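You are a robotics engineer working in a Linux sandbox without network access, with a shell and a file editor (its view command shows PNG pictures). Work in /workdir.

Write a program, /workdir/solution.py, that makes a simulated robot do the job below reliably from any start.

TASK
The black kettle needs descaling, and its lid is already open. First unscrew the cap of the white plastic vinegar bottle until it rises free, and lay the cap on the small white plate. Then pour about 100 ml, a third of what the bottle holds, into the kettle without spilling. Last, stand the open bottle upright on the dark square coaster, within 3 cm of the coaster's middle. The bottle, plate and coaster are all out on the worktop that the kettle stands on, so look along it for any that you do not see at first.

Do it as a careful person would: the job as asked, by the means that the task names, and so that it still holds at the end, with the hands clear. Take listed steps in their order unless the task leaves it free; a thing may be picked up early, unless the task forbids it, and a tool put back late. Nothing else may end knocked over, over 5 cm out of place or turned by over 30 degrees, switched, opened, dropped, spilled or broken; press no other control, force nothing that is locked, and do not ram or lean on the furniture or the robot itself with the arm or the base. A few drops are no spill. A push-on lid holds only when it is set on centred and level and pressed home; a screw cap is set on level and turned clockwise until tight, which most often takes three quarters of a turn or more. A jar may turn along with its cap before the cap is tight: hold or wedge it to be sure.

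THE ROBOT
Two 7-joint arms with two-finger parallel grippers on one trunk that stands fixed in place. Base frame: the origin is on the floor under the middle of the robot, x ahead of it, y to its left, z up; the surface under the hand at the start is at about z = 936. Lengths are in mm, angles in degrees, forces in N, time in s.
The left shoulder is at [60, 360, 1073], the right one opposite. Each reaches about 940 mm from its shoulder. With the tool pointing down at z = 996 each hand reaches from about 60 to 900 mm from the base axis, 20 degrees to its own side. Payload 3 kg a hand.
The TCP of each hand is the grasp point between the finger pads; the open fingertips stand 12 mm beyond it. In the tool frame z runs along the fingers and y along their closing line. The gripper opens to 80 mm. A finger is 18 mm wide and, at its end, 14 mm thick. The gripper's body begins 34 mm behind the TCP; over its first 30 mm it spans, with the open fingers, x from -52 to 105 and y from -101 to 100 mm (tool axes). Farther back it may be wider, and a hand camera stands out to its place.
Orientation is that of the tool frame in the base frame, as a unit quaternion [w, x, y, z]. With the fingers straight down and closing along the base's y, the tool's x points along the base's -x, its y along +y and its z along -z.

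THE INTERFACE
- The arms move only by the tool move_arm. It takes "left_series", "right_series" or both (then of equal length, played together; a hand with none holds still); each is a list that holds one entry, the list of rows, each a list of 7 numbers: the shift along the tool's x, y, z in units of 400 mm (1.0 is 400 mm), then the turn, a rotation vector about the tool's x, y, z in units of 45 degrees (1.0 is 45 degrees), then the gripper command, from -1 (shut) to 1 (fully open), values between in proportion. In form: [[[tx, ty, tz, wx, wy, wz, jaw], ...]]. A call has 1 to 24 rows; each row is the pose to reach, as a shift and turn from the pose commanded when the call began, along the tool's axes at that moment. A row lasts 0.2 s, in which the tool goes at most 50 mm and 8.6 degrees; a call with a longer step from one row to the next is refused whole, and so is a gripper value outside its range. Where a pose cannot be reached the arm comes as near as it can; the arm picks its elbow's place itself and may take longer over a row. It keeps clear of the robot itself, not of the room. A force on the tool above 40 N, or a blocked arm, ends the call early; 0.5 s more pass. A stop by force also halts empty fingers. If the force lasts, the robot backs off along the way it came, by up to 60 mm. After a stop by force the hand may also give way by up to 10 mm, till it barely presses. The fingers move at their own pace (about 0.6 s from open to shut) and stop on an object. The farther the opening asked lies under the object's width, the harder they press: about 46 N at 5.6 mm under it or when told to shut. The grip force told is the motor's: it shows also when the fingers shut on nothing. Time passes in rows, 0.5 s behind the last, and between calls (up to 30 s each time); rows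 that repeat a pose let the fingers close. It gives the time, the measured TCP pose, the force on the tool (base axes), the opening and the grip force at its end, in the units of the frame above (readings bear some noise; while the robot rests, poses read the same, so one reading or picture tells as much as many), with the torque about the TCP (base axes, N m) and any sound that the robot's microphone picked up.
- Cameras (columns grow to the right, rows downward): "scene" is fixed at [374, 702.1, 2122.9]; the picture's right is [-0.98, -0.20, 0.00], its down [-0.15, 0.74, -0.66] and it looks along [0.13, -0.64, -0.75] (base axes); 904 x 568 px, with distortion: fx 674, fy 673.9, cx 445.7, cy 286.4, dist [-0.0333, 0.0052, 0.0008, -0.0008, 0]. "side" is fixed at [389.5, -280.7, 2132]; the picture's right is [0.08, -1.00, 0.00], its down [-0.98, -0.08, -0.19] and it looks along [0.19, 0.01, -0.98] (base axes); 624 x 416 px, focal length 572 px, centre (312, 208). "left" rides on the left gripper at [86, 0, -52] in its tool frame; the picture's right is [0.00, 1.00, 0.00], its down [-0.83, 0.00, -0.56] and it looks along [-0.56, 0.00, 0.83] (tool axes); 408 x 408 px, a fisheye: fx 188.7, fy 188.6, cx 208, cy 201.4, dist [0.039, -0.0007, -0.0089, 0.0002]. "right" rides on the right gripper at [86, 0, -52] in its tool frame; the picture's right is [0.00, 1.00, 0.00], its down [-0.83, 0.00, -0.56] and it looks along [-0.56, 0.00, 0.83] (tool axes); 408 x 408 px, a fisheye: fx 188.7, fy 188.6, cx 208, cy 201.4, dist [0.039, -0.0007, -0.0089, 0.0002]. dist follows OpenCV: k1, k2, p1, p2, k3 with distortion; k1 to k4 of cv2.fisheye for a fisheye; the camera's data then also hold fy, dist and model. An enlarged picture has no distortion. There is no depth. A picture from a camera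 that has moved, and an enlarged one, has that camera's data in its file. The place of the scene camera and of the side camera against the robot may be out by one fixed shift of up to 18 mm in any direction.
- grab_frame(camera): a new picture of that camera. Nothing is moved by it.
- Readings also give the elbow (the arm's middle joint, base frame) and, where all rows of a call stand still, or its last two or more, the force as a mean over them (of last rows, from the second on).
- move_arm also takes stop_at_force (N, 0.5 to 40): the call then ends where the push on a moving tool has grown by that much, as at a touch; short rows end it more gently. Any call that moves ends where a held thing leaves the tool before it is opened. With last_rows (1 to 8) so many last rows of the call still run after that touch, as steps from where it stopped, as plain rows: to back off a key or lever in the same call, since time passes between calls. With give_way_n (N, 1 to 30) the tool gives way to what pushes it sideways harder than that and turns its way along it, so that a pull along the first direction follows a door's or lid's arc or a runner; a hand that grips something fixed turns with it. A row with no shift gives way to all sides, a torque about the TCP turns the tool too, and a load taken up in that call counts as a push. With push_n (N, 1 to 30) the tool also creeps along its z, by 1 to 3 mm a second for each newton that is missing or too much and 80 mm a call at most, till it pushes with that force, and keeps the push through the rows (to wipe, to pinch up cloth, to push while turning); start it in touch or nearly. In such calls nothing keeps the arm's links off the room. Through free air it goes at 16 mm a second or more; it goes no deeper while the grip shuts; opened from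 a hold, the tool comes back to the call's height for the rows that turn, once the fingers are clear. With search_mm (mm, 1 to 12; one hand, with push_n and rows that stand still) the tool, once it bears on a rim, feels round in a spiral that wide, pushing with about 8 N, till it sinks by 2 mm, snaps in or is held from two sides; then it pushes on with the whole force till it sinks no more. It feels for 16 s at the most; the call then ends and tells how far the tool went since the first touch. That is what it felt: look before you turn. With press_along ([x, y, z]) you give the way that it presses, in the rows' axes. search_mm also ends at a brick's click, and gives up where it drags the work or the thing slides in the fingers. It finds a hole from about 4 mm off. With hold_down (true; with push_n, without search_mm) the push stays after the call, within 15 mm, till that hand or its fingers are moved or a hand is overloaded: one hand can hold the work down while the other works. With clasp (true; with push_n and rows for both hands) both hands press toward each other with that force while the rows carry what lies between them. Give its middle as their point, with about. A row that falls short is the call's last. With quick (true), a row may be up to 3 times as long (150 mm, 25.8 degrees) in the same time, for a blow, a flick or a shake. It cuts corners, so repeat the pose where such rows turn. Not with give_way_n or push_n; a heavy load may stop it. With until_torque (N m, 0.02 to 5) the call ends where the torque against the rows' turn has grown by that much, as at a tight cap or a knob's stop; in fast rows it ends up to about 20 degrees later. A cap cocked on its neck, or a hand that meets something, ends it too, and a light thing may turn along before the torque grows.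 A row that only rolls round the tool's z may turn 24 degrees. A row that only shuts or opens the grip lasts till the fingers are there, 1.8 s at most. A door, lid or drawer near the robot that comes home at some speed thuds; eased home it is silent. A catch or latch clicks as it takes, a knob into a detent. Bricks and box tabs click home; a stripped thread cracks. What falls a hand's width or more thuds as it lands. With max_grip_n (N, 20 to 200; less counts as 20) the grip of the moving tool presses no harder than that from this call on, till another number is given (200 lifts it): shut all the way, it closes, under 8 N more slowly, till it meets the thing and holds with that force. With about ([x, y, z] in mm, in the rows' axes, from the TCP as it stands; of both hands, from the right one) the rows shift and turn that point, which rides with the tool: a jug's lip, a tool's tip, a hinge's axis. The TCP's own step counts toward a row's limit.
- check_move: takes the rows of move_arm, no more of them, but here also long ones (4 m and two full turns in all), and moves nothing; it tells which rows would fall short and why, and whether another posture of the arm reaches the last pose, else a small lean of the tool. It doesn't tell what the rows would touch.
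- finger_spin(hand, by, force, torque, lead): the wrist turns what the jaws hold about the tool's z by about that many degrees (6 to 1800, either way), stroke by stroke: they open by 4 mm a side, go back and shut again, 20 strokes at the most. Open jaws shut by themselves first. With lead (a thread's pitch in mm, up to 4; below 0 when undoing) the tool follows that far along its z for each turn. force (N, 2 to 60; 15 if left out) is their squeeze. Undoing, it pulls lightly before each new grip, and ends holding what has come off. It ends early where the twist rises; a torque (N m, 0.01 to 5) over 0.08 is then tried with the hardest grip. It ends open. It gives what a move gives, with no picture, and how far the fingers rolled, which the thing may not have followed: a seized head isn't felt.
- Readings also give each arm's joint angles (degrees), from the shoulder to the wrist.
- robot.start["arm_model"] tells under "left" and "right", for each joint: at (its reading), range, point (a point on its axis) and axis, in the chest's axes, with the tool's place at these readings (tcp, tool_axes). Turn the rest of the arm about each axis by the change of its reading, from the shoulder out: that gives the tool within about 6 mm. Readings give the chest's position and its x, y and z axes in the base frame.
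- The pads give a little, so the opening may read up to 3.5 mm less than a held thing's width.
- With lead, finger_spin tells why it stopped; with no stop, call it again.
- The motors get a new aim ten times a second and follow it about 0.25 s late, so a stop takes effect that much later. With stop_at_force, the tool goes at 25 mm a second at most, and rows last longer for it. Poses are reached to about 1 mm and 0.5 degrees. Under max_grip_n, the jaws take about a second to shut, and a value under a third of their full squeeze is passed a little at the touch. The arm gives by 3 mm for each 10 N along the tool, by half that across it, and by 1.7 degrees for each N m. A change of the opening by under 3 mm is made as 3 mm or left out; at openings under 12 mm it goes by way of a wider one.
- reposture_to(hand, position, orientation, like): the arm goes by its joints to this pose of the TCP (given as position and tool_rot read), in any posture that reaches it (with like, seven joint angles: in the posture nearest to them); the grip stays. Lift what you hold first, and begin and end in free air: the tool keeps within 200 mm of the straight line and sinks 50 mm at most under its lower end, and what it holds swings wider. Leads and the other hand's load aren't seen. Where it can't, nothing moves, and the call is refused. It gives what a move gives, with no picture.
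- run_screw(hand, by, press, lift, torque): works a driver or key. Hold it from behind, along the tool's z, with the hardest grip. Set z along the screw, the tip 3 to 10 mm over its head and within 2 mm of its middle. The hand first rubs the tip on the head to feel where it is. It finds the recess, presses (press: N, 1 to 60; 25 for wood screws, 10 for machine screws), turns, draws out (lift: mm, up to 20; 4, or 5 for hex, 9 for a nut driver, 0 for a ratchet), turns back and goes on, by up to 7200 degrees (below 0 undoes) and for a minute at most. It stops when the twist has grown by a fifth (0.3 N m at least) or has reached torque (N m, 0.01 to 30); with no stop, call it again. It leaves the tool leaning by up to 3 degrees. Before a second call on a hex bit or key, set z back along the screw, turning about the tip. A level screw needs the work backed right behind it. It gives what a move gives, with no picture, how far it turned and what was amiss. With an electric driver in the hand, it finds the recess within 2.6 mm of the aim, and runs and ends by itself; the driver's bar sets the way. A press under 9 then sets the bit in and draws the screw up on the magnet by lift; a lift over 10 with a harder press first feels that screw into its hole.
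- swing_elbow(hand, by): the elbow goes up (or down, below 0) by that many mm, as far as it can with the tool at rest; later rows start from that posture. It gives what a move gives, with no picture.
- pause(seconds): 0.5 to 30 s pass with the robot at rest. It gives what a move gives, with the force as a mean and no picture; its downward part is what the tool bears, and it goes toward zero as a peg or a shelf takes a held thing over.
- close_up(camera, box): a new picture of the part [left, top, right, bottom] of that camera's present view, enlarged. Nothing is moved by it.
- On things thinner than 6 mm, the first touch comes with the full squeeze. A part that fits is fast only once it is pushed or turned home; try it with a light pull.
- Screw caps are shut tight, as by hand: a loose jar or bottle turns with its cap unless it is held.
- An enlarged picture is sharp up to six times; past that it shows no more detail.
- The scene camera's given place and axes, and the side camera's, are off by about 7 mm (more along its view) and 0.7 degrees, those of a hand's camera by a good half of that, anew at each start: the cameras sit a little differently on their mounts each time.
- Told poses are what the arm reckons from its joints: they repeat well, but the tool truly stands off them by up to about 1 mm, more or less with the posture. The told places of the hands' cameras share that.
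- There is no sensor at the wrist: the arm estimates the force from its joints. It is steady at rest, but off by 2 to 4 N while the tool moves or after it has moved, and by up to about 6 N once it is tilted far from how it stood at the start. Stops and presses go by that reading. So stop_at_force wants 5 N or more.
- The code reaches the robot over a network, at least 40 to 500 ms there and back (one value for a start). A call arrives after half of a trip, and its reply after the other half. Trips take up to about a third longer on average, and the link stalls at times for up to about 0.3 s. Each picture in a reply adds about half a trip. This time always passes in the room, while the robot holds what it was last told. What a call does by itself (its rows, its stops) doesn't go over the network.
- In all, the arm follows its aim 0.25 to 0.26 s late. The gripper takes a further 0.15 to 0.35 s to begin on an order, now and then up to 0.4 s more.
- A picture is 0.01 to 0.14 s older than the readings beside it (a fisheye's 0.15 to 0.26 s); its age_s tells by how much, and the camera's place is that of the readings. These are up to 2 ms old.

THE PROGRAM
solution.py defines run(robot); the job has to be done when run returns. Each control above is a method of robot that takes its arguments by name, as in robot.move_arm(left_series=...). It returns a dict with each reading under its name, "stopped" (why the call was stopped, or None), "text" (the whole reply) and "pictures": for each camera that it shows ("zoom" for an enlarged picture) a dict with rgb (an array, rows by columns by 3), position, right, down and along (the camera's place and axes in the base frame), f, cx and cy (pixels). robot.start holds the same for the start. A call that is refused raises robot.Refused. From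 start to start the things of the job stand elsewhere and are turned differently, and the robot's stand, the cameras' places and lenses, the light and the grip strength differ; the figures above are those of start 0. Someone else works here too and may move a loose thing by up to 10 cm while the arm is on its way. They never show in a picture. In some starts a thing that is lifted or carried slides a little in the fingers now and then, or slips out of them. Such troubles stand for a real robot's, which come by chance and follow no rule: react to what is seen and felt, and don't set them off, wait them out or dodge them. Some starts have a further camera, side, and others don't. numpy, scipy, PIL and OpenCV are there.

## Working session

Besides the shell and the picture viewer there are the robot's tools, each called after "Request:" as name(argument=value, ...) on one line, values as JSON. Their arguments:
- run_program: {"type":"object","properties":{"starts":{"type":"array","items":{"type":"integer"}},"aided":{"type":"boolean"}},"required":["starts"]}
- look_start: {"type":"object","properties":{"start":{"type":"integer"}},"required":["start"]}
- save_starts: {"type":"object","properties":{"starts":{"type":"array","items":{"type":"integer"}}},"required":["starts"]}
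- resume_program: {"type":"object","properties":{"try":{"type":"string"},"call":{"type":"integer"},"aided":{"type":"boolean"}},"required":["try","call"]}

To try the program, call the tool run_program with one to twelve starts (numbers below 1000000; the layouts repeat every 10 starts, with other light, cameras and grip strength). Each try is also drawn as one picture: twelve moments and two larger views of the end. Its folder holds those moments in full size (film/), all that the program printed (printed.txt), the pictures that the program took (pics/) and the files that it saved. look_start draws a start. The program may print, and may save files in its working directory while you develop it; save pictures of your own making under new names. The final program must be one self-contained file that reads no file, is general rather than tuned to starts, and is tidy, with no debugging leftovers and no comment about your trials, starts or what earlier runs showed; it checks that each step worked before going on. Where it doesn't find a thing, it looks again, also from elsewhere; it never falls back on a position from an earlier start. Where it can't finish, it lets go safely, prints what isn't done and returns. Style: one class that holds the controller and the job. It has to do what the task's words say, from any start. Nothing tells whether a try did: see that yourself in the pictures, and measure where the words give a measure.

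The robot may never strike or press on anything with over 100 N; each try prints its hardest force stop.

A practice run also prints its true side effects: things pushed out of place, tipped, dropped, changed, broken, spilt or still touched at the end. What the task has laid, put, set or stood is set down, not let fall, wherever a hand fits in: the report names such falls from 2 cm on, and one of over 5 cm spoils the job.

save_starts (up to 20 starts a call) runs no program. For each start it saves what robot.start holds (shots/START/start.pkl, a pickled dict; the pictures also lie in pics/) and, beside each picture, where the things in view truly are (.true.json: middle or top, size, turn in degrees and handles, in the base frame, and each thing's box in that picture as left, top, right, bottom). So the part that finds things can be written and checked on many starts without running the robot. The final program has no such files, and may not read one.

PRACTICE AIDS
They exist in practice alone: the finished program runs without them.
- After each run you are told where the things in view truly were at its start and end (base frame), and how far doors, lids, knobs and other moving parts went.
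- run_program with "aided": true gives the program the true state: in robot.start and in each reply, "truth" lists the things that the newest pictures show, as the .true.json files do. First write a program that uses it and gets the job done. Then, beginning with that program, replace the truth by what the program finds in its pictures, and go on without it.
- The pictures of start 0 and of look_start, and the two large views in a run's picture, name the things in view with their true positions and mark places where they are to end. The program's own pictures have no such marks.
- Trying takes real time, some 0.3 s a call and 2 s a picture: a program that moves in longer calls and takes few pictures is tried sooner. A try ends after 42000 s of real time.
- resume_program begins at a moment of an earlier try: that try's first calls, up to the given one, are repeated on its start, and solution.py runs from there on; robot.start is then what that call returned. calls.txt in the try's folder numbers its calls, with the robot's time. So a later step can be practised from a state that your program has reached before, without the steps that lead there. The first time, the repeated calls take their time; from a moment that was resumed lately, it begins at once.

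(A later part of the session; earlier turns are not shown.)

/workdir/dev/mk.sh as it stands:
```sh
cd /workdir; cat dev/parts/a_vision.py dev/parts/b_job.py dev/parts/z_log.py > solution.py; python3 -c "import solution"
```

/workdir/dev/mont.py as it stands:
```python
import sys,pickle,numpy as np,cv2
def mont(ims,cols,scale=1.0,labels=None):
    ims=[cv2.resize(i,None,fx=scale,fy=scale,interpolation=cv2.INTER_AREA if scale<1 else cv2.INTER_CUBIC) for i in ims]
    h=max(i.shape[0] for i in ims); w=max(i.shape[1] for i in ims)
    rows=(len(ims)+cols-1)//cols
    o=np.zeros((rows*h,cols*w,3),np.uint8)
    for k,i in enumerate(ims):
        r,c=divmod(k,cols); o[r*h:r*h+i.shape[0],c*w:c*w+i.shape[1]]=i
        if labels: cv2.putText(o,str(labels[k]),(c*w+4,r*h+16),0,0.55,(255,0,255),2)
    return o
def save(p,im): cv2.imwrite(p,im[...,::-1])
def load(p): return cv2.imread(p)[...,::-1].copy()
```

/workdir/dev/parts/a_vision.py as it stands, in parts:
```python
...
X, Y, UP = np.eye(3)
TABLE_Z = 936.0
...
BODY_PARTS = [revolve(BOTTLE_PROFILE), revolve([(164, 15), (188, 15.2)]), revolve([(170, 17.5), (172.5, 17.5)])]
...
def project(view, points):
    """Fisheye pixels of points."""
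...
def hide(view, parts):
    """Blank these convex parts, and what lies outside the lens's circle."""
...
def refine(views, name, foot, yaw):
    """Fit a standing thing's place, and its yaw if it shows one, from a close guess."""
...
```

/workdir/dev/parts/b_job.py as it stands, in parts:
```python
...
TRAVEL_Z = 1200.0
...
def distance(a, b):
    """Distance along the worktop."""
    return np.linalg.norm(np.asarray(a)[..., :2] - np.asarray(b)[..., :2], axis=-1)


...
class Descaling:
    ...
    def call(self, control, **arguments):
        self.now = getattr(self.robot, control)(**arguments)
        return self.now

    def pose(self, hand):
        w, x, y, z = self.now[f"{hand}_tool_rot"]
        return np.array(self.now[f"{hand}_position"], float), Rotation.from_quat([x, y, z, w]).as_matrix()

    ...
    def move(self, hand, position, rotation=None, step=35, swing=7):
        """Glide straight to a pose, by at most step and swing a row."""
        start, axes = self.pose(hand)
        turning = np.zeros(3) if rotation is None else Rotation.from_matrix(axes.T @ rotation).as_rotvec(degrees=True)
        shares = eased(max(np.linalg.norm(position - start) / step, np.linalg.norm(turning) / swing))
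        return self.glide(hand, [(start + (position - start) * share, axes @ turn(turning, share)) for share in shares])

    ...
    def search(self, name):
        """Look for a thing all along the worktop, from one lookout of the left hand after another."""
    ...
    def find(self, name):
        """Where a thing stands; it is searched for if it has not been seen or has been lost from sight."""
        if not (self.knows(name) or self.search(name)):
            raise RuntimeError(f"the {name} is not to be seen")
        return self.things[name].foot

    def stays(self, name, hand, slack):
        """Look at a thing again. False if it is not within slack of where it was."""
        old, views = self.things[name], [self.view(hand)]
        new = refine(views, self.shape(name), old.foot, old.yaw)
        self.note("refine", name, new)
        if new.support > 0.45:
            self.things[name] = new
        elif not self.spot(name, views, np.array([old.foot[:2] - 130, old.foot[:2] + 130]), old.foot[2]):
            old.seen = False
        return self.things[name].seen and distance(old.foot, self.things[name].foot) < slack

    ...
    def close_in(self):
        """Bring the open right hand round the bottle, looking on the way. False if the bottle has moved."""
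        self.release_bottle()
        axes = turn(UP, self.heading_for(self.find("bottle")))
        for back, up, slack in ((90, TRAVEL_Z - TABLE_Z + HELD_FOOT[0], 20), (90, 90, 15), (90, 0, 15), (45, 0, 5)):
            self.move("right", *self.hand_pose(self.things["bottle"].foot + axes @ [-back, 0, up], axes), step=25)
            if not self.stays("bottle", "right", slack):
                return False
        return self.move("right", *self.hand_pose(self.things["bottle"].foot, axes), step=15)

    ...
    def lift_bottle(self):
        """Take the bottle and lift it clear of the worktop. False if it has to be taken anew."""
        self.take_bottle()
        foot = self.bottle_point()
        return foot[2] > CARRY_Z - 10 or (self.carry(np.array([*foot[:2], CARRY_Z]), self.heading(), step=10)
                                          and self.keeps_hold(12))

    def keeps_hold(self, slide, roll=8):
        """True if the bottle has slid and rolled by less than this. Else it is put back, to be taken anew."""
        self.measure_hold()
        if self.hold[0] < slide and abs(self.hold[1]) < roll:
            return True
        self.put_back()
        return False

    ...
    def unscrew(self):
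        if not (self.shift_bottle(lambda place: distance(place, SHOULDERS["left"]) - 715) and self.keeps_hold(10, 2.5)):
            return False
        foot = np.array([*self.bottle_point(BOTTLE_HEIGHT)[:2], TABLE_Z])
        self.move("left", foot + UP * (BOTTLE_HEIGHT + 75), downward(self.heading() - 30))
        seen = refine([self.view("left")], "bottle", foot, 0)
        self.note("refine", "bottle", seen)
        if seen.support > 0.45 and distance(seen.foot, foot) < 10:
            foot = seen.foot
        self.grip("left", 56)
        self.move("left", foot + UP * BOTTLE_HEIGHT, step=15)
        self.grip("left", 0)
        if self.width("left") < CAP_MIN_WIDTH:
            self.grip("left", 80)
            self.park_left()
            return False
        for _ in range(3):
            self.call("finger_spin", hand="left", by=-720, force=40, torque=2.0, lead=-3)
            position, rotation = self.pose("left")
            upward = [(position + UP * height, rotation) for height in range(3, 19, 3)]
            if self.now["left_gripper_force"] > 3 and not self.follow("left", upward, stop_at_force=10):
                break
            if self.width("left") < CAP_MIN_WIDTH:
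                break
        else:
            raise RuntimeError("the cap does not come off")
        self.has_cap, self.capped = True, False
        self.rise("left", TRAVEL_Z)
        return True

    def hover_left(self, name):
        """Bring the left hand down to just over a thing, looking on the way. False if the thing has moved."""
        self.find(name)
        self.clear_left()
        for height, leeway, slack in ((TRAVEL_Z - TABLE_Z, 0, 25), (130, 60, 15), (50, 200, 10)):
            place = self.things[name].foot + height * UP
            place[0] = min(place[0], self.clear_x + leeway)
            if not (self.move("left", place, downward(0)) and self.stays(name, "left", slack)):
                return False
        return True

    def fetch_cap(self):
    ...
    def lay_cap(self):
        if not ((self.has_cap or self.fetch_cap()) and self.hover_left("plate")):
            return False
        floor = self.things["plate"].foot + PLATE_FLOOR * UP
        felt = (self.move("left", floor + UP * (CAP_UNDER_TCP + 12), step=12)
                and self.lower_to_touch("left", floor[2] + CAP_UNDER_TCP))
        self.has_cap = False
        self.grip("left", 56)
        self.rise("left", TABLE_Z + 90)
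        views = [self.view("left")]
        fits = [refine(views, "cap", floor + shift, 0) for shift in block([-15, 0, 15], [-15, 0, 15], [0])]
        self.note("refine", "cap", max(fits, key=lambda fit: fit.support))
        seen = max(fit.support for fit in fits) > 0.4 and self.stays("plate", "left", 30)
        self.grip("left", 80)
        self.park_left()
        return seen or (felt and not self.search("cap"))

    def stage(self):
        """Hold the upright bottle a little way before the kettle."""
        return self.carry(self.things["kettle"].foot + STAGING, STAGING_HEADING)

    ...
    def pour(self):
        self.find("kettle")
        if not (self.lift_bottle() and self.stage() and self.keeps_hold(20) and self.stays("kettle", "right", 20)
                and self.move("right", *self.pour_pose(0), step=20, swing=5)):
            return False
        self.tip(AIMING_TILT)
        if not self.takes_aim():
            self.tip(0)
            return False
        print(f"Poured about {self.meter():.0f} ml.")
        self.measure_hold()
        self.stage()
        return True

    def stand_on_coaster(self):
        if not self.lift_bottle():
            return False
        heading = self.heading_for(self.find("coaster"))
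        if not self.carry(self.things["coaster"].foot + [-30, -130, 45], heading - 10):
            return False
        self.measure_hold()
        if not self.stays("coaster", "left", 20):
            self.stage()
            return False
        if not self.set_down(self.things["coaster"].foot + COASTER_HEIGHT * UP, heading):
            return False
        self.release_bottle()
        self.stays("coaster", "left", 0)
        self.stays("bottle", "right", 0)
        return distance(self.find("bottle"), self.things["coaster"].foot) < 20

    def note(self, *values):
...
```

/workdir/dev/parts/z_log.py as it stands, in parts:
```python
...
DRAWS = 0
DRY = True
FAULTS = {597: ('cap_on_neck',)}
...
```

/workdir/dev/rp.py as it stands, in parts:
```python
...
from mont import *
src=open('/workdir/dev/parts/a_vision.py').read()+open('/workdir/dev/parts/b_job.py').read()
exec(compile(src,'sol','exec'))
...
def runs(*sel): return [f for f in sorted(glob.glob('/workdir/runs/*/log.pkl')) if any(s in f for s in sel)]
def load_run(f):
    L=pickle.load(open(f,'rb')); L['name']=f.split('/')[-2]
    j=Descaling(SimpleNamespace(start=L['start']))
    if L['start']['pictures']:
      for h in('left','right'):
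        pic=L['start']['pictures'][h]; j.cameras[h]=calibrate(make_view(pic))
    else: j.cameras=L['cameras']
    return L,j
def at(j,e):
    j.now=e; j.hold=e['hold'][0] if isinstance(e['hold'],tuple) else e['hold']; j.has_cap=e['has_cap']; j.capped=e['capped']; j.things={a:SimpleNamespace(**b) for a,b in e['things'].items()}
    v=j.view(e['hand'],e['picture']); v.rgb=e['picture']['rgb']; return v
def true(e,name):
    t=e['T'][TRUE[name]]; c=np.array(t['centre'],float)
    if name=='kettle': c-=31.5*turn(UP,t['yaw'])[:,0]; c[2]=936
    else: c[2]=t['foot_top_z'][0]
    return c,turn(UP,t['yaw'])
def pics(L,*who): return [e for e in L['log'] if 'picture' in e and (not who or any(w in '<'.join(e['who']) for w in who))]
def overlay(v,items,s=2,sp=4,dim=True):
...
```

```bash
cd /workdir
cat > dev/u2.py <<'E'
import re,glob,sys
for f in sorted(sum([glob.glob(f'/workdir/runs/{a}*/log.txt') for a in sys.argv[1:]],[])):
    L=open(f).read().split('\n')
    C=[float(re.search(r' C \[(.*?)\]',l).group(1).split()[2]) for l in L if ' C [' in l]
    B=[(l.split()[0],round(float(re.search(r' B \[(.*?)\]',l).group(1).split()[0]))) for l in L if ' B [' in l]
    ch=[(b[0],a[1],b[1]) for a,b in zip(B,B[1:]) if b[1]<a[1]-1]
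    S={}
    for l in L:
        m=re.match(r' +refine (\w+) \[.*?\] \S+ (\S+) err \[(.*)\]',l)
        if m: S.setdefault(m[1],[]).append((float(m[2]),round(max(abs(float(x)) for x in m[3].split()))))
        m=re.match(r' +hold \[.*?\] (\S+)',l)
        if m: S.setdefault('hold',[]).append((float(m[1]),0))
    print(f[14:25],'cap',round(max(C,default=0)),'slides',ch,'|',*[f"{k[:3]} {min(a for a,b in v)}/{max(b for a,b in v)}" for k,v in S.items()], 'K',[a for a,b in S.get('kettle',[])], [l[l.index('MOVED'):][:62] for l in L if 'MOVED' in l and 'MOVED cap' not in l], [l for l in L if 'NOT FOUND' in l])
E
python3 dev/u2.py 015; sed -n '/FAULT/,$p' runs/015_start40/log.txt | cut -c1-170 | head -24;  head -22 runs/015_start42/log.txt | cut -c1-170
```

```text
015_start31 cap 6 slides [] | bot 0.59/1 hol 0.87/0 pla 0.58/1 cap 0.66/0 ket 0.59/2 coa 0.61/21 K [0.62, 0.59] [] []
015_start38 cap 6 slides [('48', 22, 18), ('52', 18, 13)] | bot 0.47/3 hol 0.78/0 pla 0.62/4 cap 0.63/1 ket 0.55/2 coa 0.66/7 K [0.55, 0.61] ['MOVED bottle [648.0, -34.0, 1037.0]->[644.0, -32.0, 1036.0] ti'] []
015_start40 cap 77 slides [] | bot 0.61/4 hol 0.89/0 pla 0.73/1 cap 0.9/0 ket 0.52/4 coa 0.74/5 K [0.61, 0.52] [] []
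015_start41 cap 5 slides [] | bot 0.5/3 hol 0.81/0 pla 0.5/2 cap 0.72/0 ket 0.54/3 coa 0.85/6 K [0.54, 0.66] [] []
015_start42 cap 5 slides [] | bot 0.59/2 hol 0.8/0 pla 0.37/2 cap 0.56/1 ket 0.59/3 coa 0.5/6 K [0.59, 0.68] [] ['     spot plate NOT FOUND']
015_start43 cap 5 slides [('60', 22, 20)] | bot 0.6/2 hol 0.73/0 pla 0.69/1 cap 0.65/0 ket 0.51/5 coa 0.68/5 K [0.51, 0.56] [] []
015_start44 cap 5 slides [] | bot 0.59/2 hol 0.78/0 pla 0.73/2 cap 0.71/1 ket 0.55/2 coa 0.7/5 K [0.55, 0.58] [] []
015_start45 cap 5 slides [('16', 22, 20)] | bot 0.61/2 hol 0.79/0 pla 0.73/2 cap 0.63/1 ket 0.54/2 coa 0.61/4 K [0.54, 0.54] [] []
015_start46 cap 5 slides [] | bot 0.55/3 hol 0.73/0 pla 0.79/1 cap 0.76/0 ket 0.52/5 coa 0.8/5 K [0.52, 0.55] [] []
015_start47 cap 5 slides [] | bot 0.61/1 hol 0.8/0 pla 0.75/1 cap 0.84/1 ket 0.52/3 coa 0.67/6 K [0.56, 0.52] [] []
015_start48 cap 5 slides [('52', 22, 14), ('55', 14, 10), ('58', 10, 2)] | bot 0.53/2 hol 0.77/0 pla 0.58/0 cap 0.57/0 ket 0.53/4 coa 0.68/4 K [0.62, 0.53] [] []
015_start49 cap 6 slides [] | bot 0.54/2 hol 0.76/0 pla 0.81/0 cap 0.53/1 ket 0.59/5 coa 0.66/4 K [0.59, 0.59] ['MOVED bottle [743.0, 33.0, 1036.0]->[744.0, 27.0, 1036.0] tilt'] []
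!!!!! FAULT cap_on_neck
26 62.3 [171] grip<fumble<rise<unscrew l [ 556.2 -150.6 1150.3] F[-0.2  0.1 -1.9] w44.4/0 B [22.4 -0.1  6.1] t0/0 C [-0.  -0.8 27.3] t0  
27 63.6 [174] grip<fumble<rise<unscrew l [ 556.3 -150.6 1150.3] F[-0.3  0.  -1.9] w0.0/30 B [22.4 -0.1  6.1] t0/0 C [ 0.  -0.7 27.3] t0  
28 65.0 [178] glide<move<rise<rise<unscrew l [ 555.6 -150.4 1200.1] F[ 0.2 -1.1 -0.6] w0.0/30 B [22.4 -0.1  6.1] t0/0 C [-0.2 -1.  77.1] t0  
29 66.6 [182] grip<fetch_cap<lay_cap l [ 555.7 -150.4 1199.9] F[-0.1 -1.4 -0.6] w80.0/0 B [22.4 -0.1  6.1] t0/0  
30 70.4 [192] glide<move<park_left<fetch_cap<lay_cap l [ 379.8  250.5 1328.8] F[-0.4 -0.9  1. ] w80.0/0 B [22.4 -0.   6.2] t0/0  
31 70.4 [193] measure_hold<keeps_hold<keeps_hold<unscrew<fetch_cap<lay_cap r [ 552.1 -147.2 1007.6] F[ 1.2  2.9 -6. ] w68.8/40 B [22.4 -0.   6.2] t0/0  
      hold [ 0.4  0.2 -0.8] 0.91
32 75.0 [206] glide<move<unscrew<fetch_cap<lay_cap l [ 557.4 -152.2 1197. ] F[-0.1 -2.1  0. ] w80.0/0 B [22.4 -0.2  6.1] t0/0  
33 75.0 [207] view<unscrew<fetch_cap<lay_cap l [ 557.4 -152.2 1197. ] F[-0.1 -2.1  0. ] w80.0/0 B [22.4 -0.2  6.1] t0/0  
      refine bottle [ 557.1 -154.8  936. ] 0 0.61 err [ 0.1 -3.8]
34 76.5 [210] grip<unscrew<fetch_cap<lay_cap l [ 557.3 -152.2 1196.9] F[ 0.  -1.9 -0.1] w56.0/0 B [22.4 -0.1  6.1] t0/0  
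35 78.5 [216] glide<move<unscrew<fetch_cap<lay_cap l [ 556.9 -154.4 1123.8] F[ 0.5 -1.1  2. ] w56.0/0 B [22.4 -0.1  6.1] t0/0  
36 80.4 [221] grip<unscrew<fetch_cap<lay_cap l [ 557.2 -154.3 1124. ] F[ 1.4 -0.4  1.8] w35.6/42 B [22.3 -0.3  6.2] t0/0  
37 98.5 [275] unscrew<fetch_cap<lay_cap l [ 559.4 -141.8 1131.7] F[-0.1 -0.1 -0.3] w34.4/41 MOVED cap [556.0, -152.0, 1123.0]->[555.0, -153.0, 1128.0] tilt 3 B [23.4 -0.2
38 100.3 [281] unscrew<fetch_cap<lay_cap l [ 559.1 -142.2 1149.6] F[ 0.  -1.2 -0.3] w34.4/41 MOVED cap [555.0, -153.0, 1128.0]->[555.0, -153.0, 1146.0] tilt 3 B [23.4 -0.
39 101.8 [286] glide<move<rise<rise<unscrew<fetch_cap<lay_cap l [ 559.6 -142.2 1199.8] F[-0.6 -0.8 -0.8] w34.4/41 B [23.2  0.5  5.4] t1/0 C [11.8  0.1  3.7] t3  
40 104.8 [295] glide<move<hover_left<hover_left<lay_cap l [ 537.4  140.3 1200.5] F[ 0.3 -3.  -0.6] w34.4/41 B [23.3 -0.1  6.2] t1/0 C [11.4 -0.3  3.5] t3  
41 104.8 [297] view<stays<hover_left<hover_left<lay_cap l [ 537.4  140.3 1200.5] F[ 0.3 -3.  -0.6] w34.4/41 B [23.3 -0.1  6.2] t1/0 C [11.4 -0.3  3.5] t3  
      refine plate [537.5 140.  936. ] 0 0.88 err [ 0.5 -1. ]
42 106.7 [303] glide<move<hover_left<hover_left<lay_cap l [ 538.   140.1 1065.6] F[ 0.  -1.3  0.6] w34.4/41 B [23.3 -0.2  6.2] t1/0 C [11.  -0.1  3.6] t3  
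43 106.7 [304] view<stays<hover_left<hover_left<lay_cap l [ 538.   140.1 1065.6] F[ 0.  -1.3  0.6] w34.4/41 B [23.3  0.4  5.4] t1/0 C [12.  -0.1  3.6] t3  
      refine plate [537.7 140.6 936. ] 0 0.79 err [ 0.7 -0.4]
44 108.4 [309] glide<move<hover_left<hover_left<lay_cap l [537.5 140.8 986.2] F[-0.8 -2.3  0.4] w34.4/41 B [23.3  0.5  5.4] t1/0 C [11.5  0.1  3.2] t3  
faults set()
     spot kettle [ 842.1 -488.3  936. ] yaw -104 score 0.98 sup 0.63 err [-3.   1.3]
     spot bottle [ 467.  -204.3  936. ] yaw 0 score 0.99 sup 0.65 err [-1.   0.7]
     spot plate [434.1 155.3 936. ] yaw 0 score 0.67 sup 0.45 err [ 2.1 -1.7]
     spot coaster [522.8 -12.2 936. ] yaw 42 score 1.00 sup 0.68 err [-0.2 -1.2]
1 3.1 [6] glide<move<park_left<survey<survey l [ 379.4  249.9 1329.9] F[-0.6 -1.   1.5] w80.1/0  
2 5.9 [10] survey<survey r [ 469.9 -219.8 1249.5] F[ 2.2 -0.3  1.5] w80.1/0  
3 7.9 [14] glide<move<close_in<take_bottle<shift_bottle<unscrew r [ 401.6 -134.2 1199.9] F[ 2.8 -1.3  3.4] w80.1/0  
4 7.9 [15] view<stays<close_in<take_bottle<shift_bottle<unscrew r [ 401.6 -134.2 1199.9] F[ 2.8 -1.3  3.4] w80.1/0  
      refine bottle [ 466.5 -205.5  936. ] 0 0.79 err [-1.5 -0.5]
5 10.1 [19] glide<move<close_in<take_bottle<shift_bottle<unscrew r [ 400.7 -136.3 1098.2] F[ 1.8 -3.6  3. ] w80.1/0  
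6 10.1 [19] view<stays<close_in<take_bottle<shift_bottle<unscrew r [ 400.7 -136.3 1098.2] F[ 1.8 -3.6  3. ] w80.1/0  
      refine bottle [ 467.5 -204.8  936. ] 0 0.79 err [-0.5  0.2]
7 12.2 [22] glide<move<close_in<take_bottle<shift_bottle<unscrew r [ 401.5 -134.5 1008.8] F[2.5 1.2 3.1] w80.1/0  
8 12.2 [24] view<stays<close_in<take_bottle<shift_bottle<unscrew r [ 401.5 -134.5 1008.8] F[2.5 1.2 3.1] w80.1/0  
      refine bottle [ 468.  -204.5  936. ] 0 0.71 err [-0.   0.5]
9 13.8 [26] glide<move<close_in<take_bottle<shift_bottle<unscrew r [ 432.4 -167.8 1007.8] F[ 2.7 -2.7  3.6] w80.1/0  
10 13.8 [27] view<stays<close_in<take_bottle<shift_bottle<unscrew r [ 432.4 -167.8 1007.8] F[ 2.7 -2.7  3.6] w80.1/0  
      refine bottle [ 467.2 -204.5  936. ] 0 0.79 err [-0.8  0.5]
11 15.6 [29] glide<move<close_in<take_bottle<shift_bottle<unscrew r [ 463.2 -200.  1008. ] F[1.6 0.3 3.1] w80.1/0  
12 17.6 [33] grip<take_bottle<shift_bottle<unscrew r [ 463.  -199.8 1008.2] F[ 3.4 -1.   2.6] w67.3/41  
13 17.6 [35] measure_hold<keeps_hold<keeps_hold<unscrew r [ 463.  -199.8 1008.2] F[ 3.4 -1.   2.6] w67.3/41 B [21.8  0.   7.3] t0/0  
```

```bash
cd /workdir; grep -B1 "coaster \[" runs/015_start31/log.txt | cut -c1-170; grep -B1 -A1 "plate [\[N]" runs/015_start42/log.txt | cut -c1-170; grep -h "refine plate" runs/015_start41/log.txt;  grep -h "refine bottle" runs/015_start38/log.txt
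```

```text
     spot plate [586.1 205.2 936. ] yaw 0 score 0.79 sup 0.66 err [ 0.1 -1.8]
     spot coaster [711.8  31.4 936. ] yaw 52 score 1.00 sup 0.71 err [ 0.8 -0.6]
--
57 114.6 [301] view<stays<stand_on_coaster<stand_on_coaster l [ 380.   249.4 1330.8] F[-0.9  0.4  0.2] w79.9/0 B [22.2 -0.4  7.7] t0/0  
      refine coaster [714.7  28.5 936. ] 52 0.63 err [ 3.7 -3.5]
--
64 129.0 [331] view<stays<stand_on_coaster<stand_on_coaster l [ 380.   249.4 1330.8] F[-0.5  0.4  0.6] w79.9/0  
      refine coaster [732.2  33.7 936. ] 71 0.61 err [21.2  1.7]
     spot bottle [ 467.  -204.3  936. ] yaw 0 score 0.99 sup 0.65 err [-1.   0.7]
     spot plate [434.1 155.3 936. ] yaw 0 score 0.67 sup 0.45 err [ 2.1 -1.7]
     spot coaster [522.8 -12.2 936. ] yaw 42 score 1.00 sup 0.68 err [-0.2 -1.2]
--
23 56.0 [151] view<stays<hover_left<hover_left<lay_cap l [ 433.5  155.5 1199.6] F[-0.5 -0.1  1.9] w34.5/40 B [21.8 -0.   7.2] t0/0 C [ 0.5 -0.5  3.6] t1  
      refine plate [432.9 156.3 936. ] 0 0.71 err [ 0.9 -0.7]
24 58.0 [156] glide<move<hover_left<hover_left<lay_cap l [ 432.8  156.3 1065.7] F[0.5 0.4 0.9] w34.5/41 B [21.7 -0.1  7.3] t0/0 C [0.8 0.7 3.7] t1  
25 58.0 [157] view<stays<hover_left<hover_left<lay_cap l [ 432.8  156.3 1065.7] F[0.5 0.4 0.9] w34.5/41 B [21.7 -0.1  7.3] t0/0 C [0.8 0.7 3.7] t1  
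      refine plate [432.1 157.  936. ] 0 0.65 err [ 0.1 -0. ]
26 59.8 [161] glide<move<hover_left<hover_left<lay_cap l [432.1 157.  986.2] F[0.1 0.4 0.7] w34.5/41 B [21.8 -0.   7.2] t0/0 C [ 0.1 -0.   4.2] t1  
27 59.8 [162] view<stays<hover_left<hover_left<lay_cap l [432.1 157.  986.2] F[0.1 0.4 0.7] w34.5/41 B [21.8 -0.   7.2] t0/0 C [ 0.1 -0.   4.2] t1  
      refine plate [431.7 157.  936. ] 0 0.37 err [-0.3  0. ]
     spot plate NOT FOUND
28 62.9 [171] glide<move<rise<rise<clear_left<park_left<search<find<hover_left<hover_left<lay_cap l [ 431.8  157.5 1200.6] F[-1.1 -0.1  0.2] w34.5/41 B [21.8 -0.1  7.2] t
--
30 64.9 [179] view<search<find<hover_left<hover_left<lay_cap l [ 380.   250.7 1329.3] F[-0.7 -0.1  0.7] w34.5/41 B [21.8 -0.   7.2] t0/0 C [-0.   0.3  4.3] t1  
     spot plate [433.7 157.  936. ] yaw 0 score 0.71 sup 0.64 err [ 1.7 -0. ]
31 66.3 [183] glide<move<park_left<search<find<hover_left<hover_left<lay_cap l [ 379.5  249.7 1330.1] F[-0.7  0.4  0.2] w34.5/41 B [21.7 -0.2  7.2] t0/0 C [0.5 0.3 4.1] t
--
33 68.5 [191] view<stays<hover_left<hover_left<lay_cap l [ 434.2  157.6 1199.4] F[-0.9 -0.3  0.9] w34.5/41 B [21.7 -0.1  7.3] t0/0 C [0.2 0.4 4.4] t1  
      refine plate [433.5 156.5 936. ] 0 0.7 err [ 1.5 -0.5]
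34 70.7 [197] glide<move<hover_left<hover_left<lay_cap l [ 433.   156.3 1065.7] F[-0.4 -0.4  2. ] w34.5/41 B [21.7 -0.1  7.3] t0/0 C [-0.  -0.3  4.7] t1  
35 70.7 [198] view<stays<hover_left<hover_left<lay_cap l [ 433.   156.3 1065.7] F[-0.4 -0.4  2. ] w34.5/41 B [21.7 -0.1  7.3] t0/0 C [-0.  -0.3  3.7] t1  
      refine plate [432.3 156.8 936. ] 0 0.66 err [ 0.3 -0.2]
36 72.5 [203] glide<move<hover_left<hover_left<lay_cap l [432.9 157.  986.6] F[0.1 0.5 1.1] w34.5/41 B [21.7 -0.1  7.3] t0/0 C [-0.1  0.   4.6] t1  
37 72.5 [204] view<stays<hover_left<hover_left<lay_cap l [432.9 157.  986.6] F[0.1 0.5 1.1] w34.5/41 B [21.7 -0.1  7.3] t0/0 C [-0.1  0.   4.6] t1  
      refine plate [432.1 157.2 936. ] 0 0.48 err [0.1 0.2]
38 74.2 [209] glide<move<lay_cap l [432.  157.2 968.9] F[-0.3 -0.1  1.2] w34.5/41 B [21.7 -0.1  7.2] t0/0 C [ 0.  -0.2  3.9] t1  
--
43 79.6 [227] view<stays<lay_cap l [ 431.3  157.1 1025.7] F[-0.1  0.2  0.8] w55.4/0 B [21.7 -0.   7.2] t0/0  
      refine plate [432.1 157.2 936. ] 0 0.62 err [0.1 0.2]
44 81.3 [230] grip<lay_cap l [ 431.3  157.1 1026.1] F[-0.4  0.1  0.9] w79.6/0 B [21.7 -0.1  7.3] t0/0  
      refine plate [586.  205.4 936. ] 0 0.62 err [ 0.  -1.6]
      refine plate [586.1 206.7 936. ] 0 0.62 err [ 0.1 -0.3]
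      refine plate [586.  207.3 936. ] 0 0.5 err [-0.   0.3]
      refine plate [585.9 206.5 936. ] 0 0.65 err [-0.1 -0.5]
      refine bottle [ 638.1 -186.3  936. ] 0 0.71 err [ 1.1 -0.3]
      refine bottle [ 637.6 -186.7  936. ] 0 0.71 err [ 0.6 -0.7]
      refine bottle [ 636.9 -186.3  936. ] 0 0.61 err [-0.1 -0.3]
      refine bottle [ 636.4 -185.9  936. ] 0 0.79 err [-0.6  0.1]
      refine bottle [ 565.2 -140.2  936. ] 0 0.47 err [-2.8  0.8]
      refine bottle [643.9 -32.5 942. ] 0 0.78 err [-0.1 -0.5]
```

```bash
cd /workdir; python3 - <<'E'
p='dev/parts/b_job.py'; s=open(p).read()
def rep(a,b,n=1):
    global s
    assert s.count(a)==n,(a,s.count(a))
    s=s.replace(a,b)
rep('''    def stays(self, name, hand, slack):
        """Look at a thing again. False if it is not within slack of where it was."""
        old, views = self.things[name], [self.view(hand)]
''','''    def stays(self, name, view, slack=np.inf):
        """Note where a known thing is in a new view. False if it is not within slack of where it was."""
        old, views = self.things[name], [view]
''')
rep('self.stays("bottle", "right", slack)','self.stays("bottle", self.view("right"), slack)')
rep('''        for height, leeway, slack in ((TRAVEL_Z - TABLE_Z, 0, 25), (130, 60, 15), (50, 200, 10)):''','''        for height, leeway, slack in ((TRAVEL_Z - TABLE_Z, 0, 25), (130, 60, 15)):''')
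rep('''self.stays(name, "left", slack)):
                return False
        return True
''','''self.stays(name, self.view("left"), slack)):
                return False
        return self.move("left", self.things[name].foot + 50 * UP)
''')
rep('''        views = [self.view("left")]
        fits = [refine(views, "cap"''','''        view = self.view("left")
        fits = [refine([view], "cap"''')
rep('self.stays("plate", "left", 30)','self.stays("plate", view, 30)')
rep('''        if not (self.lift_bottle() and self.stage() and self.keeps_hold(20) and self.stays("kettle", "right", 20)
                and self.move(''','''        if not (self.lift_bottle() and self.stage() and self.keeps_hold(20)
                and self.stays("kettle", self.view("right"), 20) and self.move(''')
rep('self.stays("coaster", "left", 20)','self.stays("coaster", self.view("left"), 20)')
rep('''        self.stays("coaster", "left", 0)
        self.stays("bottle", "right", 0)
        return distance(self.find("bottle"), self.things["coaster"].foot) < 20
''','''        self.stays("bottle", self.view("right"))
        bottle, view = self.find("bottle"), self.view("left")
        hide(view, [part * [1.2, 1.2, 1] + bottle for part in BODY_PARTS])
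        self.stays("coaster", view)
        return distance(bottle, self.things["coaster"].foot) < 20
''')
rep('''        for _ in range(3):
            self.call("finger_spin", hand="left", by=-720, force=40, torque=2.0, lead=-3)
''','''        for attempt in range(4):
            if self.capped or attempt:
                self.call("finger_spin", hand="left", by=-720, force=40, torque=2.0, lead=-3)
''')
open(p,'w').write(s)
E
cd dev; cat > u3.py <<'E'
from rp import *
for f in runs('012_','013_','014_start32','015_'):
    L,j=load_run(f)
    e=[e for e in pics(L) if e['hand']=='left'][-1]
    v=at(j,e); c,_=true(e,'coaster'); b,_=true(e,'bottle'); k=j.things['coaster']
    r0=refine([v],'coaster',k.foot,k.yaw)
    hide(v,[part*[1.2,1.2,1]+b for part in BODY_PARTS])
    r=refine([v],'coaster',k.foot,k.yaw)
    out=[]
    for d in ([50,0,0],[0,60,0],[-60,-40,0]):
        j.things['coaster']=SimpleNamespace(**{**vars(k),'foot':k.foot+d}); j.stays('coaster',v); t=j.things['coaster']; out.append((t.seen,round(distance(t.foot,c))))
    print(L['name'],f"{r0.support:.2f}",(r0.foot-c)[:2],'masked',f"{r.support:.2f}",(r.foot-c)[:2],out)
E
python3 u3.py
```

```text
012_start20 0.90 [4.9 0.5] masked 0.92 [5.8 0.9] [(False, 56), (False, 62), (False, 66)]
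012_start23 1.00 [ 4.  -3.7] masked 0.98 [ 4.4 -3.4] [(True, 6), (True, 5), (True, 65)]
013_start20 0.83 [ 4.  -0.7] masked 0.96 [ 4.7 -0.2] [(False, 55), (False, 61), (False, 68)]
014_start32 1.00 [ 5.  -2.4] masked 1.00 [ 4.2 -2.5] [(True, 6), (False, 60), (False, 69)]
015_start31 0.61 [21.2  1.7] masked 0.61 [21.2  1.7] [(False, 54), (False, 57), (False, 71)]
015_start38 0.71 [-4.4 -1.4] masked 0.92 [-6.2 -2.1] [(False, 43), (False, 59), (False, 79)]
015_start40 0.91 [ 4.7 -3.1] masked 0.92 [ 5.9 -2.7] [(False, 54), (False, 58), (False, 71)]
015_start41 0.85 [ 0.6 -6.5] masked 0.85 [ 0.6 -6.5] [(False, 51), (False, 54), (False, 75)]
015_start42 0.50 [ 6.1 -5.5] masked 0.50 [ 6.1 -5.5] [(False, 52), (False, 57), (False, 73)]
015_start43 0.89 [ 5.  -0.2] masked 1.00 [ 4.1 -0.8] [(True, 4), (True, 4), (True, 4)]
015_start44 0.88 [-5.4 -2.1] masked 0.86 [-5.3 -2. ] [(True, 43), (False, 59), (False, 76)]
015_start45 0.62 [-0.8 -1.7] masked 0.82 [-1.2 -1.6] [(True, 2), (True, 2), (True, 2)]
015_start46 0.83 [ 4.6 -0.5] masked 0.82 [ 4.8 -0.2] [(True, 50), (False, 61), (False, 69)]
015_start47 0.74 [5.6 0.2] masked 0.92 [5.5 0. ] [(False, 54), (False, 62), (False, 68)]
015_start48 0.73 [ 4.2 -4.1] masked 1.00 [ 4.1 -4.1] [(True, 53), (False, 58), (False, 71)]
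015_start49 0.66 [ 3.8 -3.4] masked 0.82 [ 3.4 -3.7] [(True, 5), (True, 5), (True, 5)]
```

```bash
cd /workdir/dev; cat > u4.py <<'E'
from rp import *
ims=[];lab=[]
for f in runs('015_start31','015_start42','015_start40'):
    L,j=load_run(f)
    e=[e for e in pics(L) if e['hand']=='left'][-1]
    v=at(j,e); c,R=true(e,'coaster'); u=project(v,c).astype(int)
    im=overlay(v,[('coaster',c,R)],4,8)[max(0,4*u[1]-200):4*u[1]+200,max(0,4*u[0]-200):4*u[0]+200]; ims.append(cv2.resize(im,(400,400))); lab.append(L['name'])
save('/workdir/view/a.png',mont(ims,3,1,lab))
E
python3 u4.py
```

```text
(no output)
```

View /workdir/view/a.png

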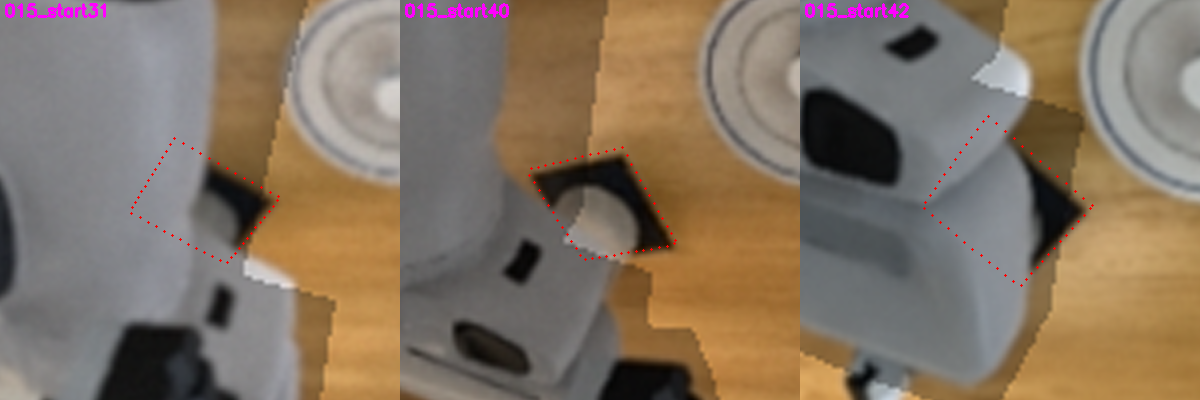

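```bash
cd /workdir; python3 - <<'E'
p='dev/parts/b_job.py'; s=open(p).read()
def rep(a,b,n=1):
    global s
    assert s.count(a)==n,(a,s.count(a))
    s=s.replace(a,b)
rep('''        bottle, view = self.find("bottle"), self.view("left")
''','''        self.move("right", self.pose("right")[0] - 160 * Y)
        bottle, view = self.find("bottle"), self.view("left")
''')
rep('''        return distance(bottle, self.things["coaster"].foot) < 20
''','''        return distance(bottle, self.find("coaster")) < 20
''')
open(p,'w').write(s)
E
sed -i "s/^FAULTS = .*/FAULTS = {}/; s/^DRY = True/DRY = False/" dev/parts/z_log.py; sh dev/mk.sh; grep -n "^DRAWS\|^DRY\|^FAULTS" solution.py
```

```text
909:DRAWS = 0
910:DRY = False
911:FAULTS = {}
```

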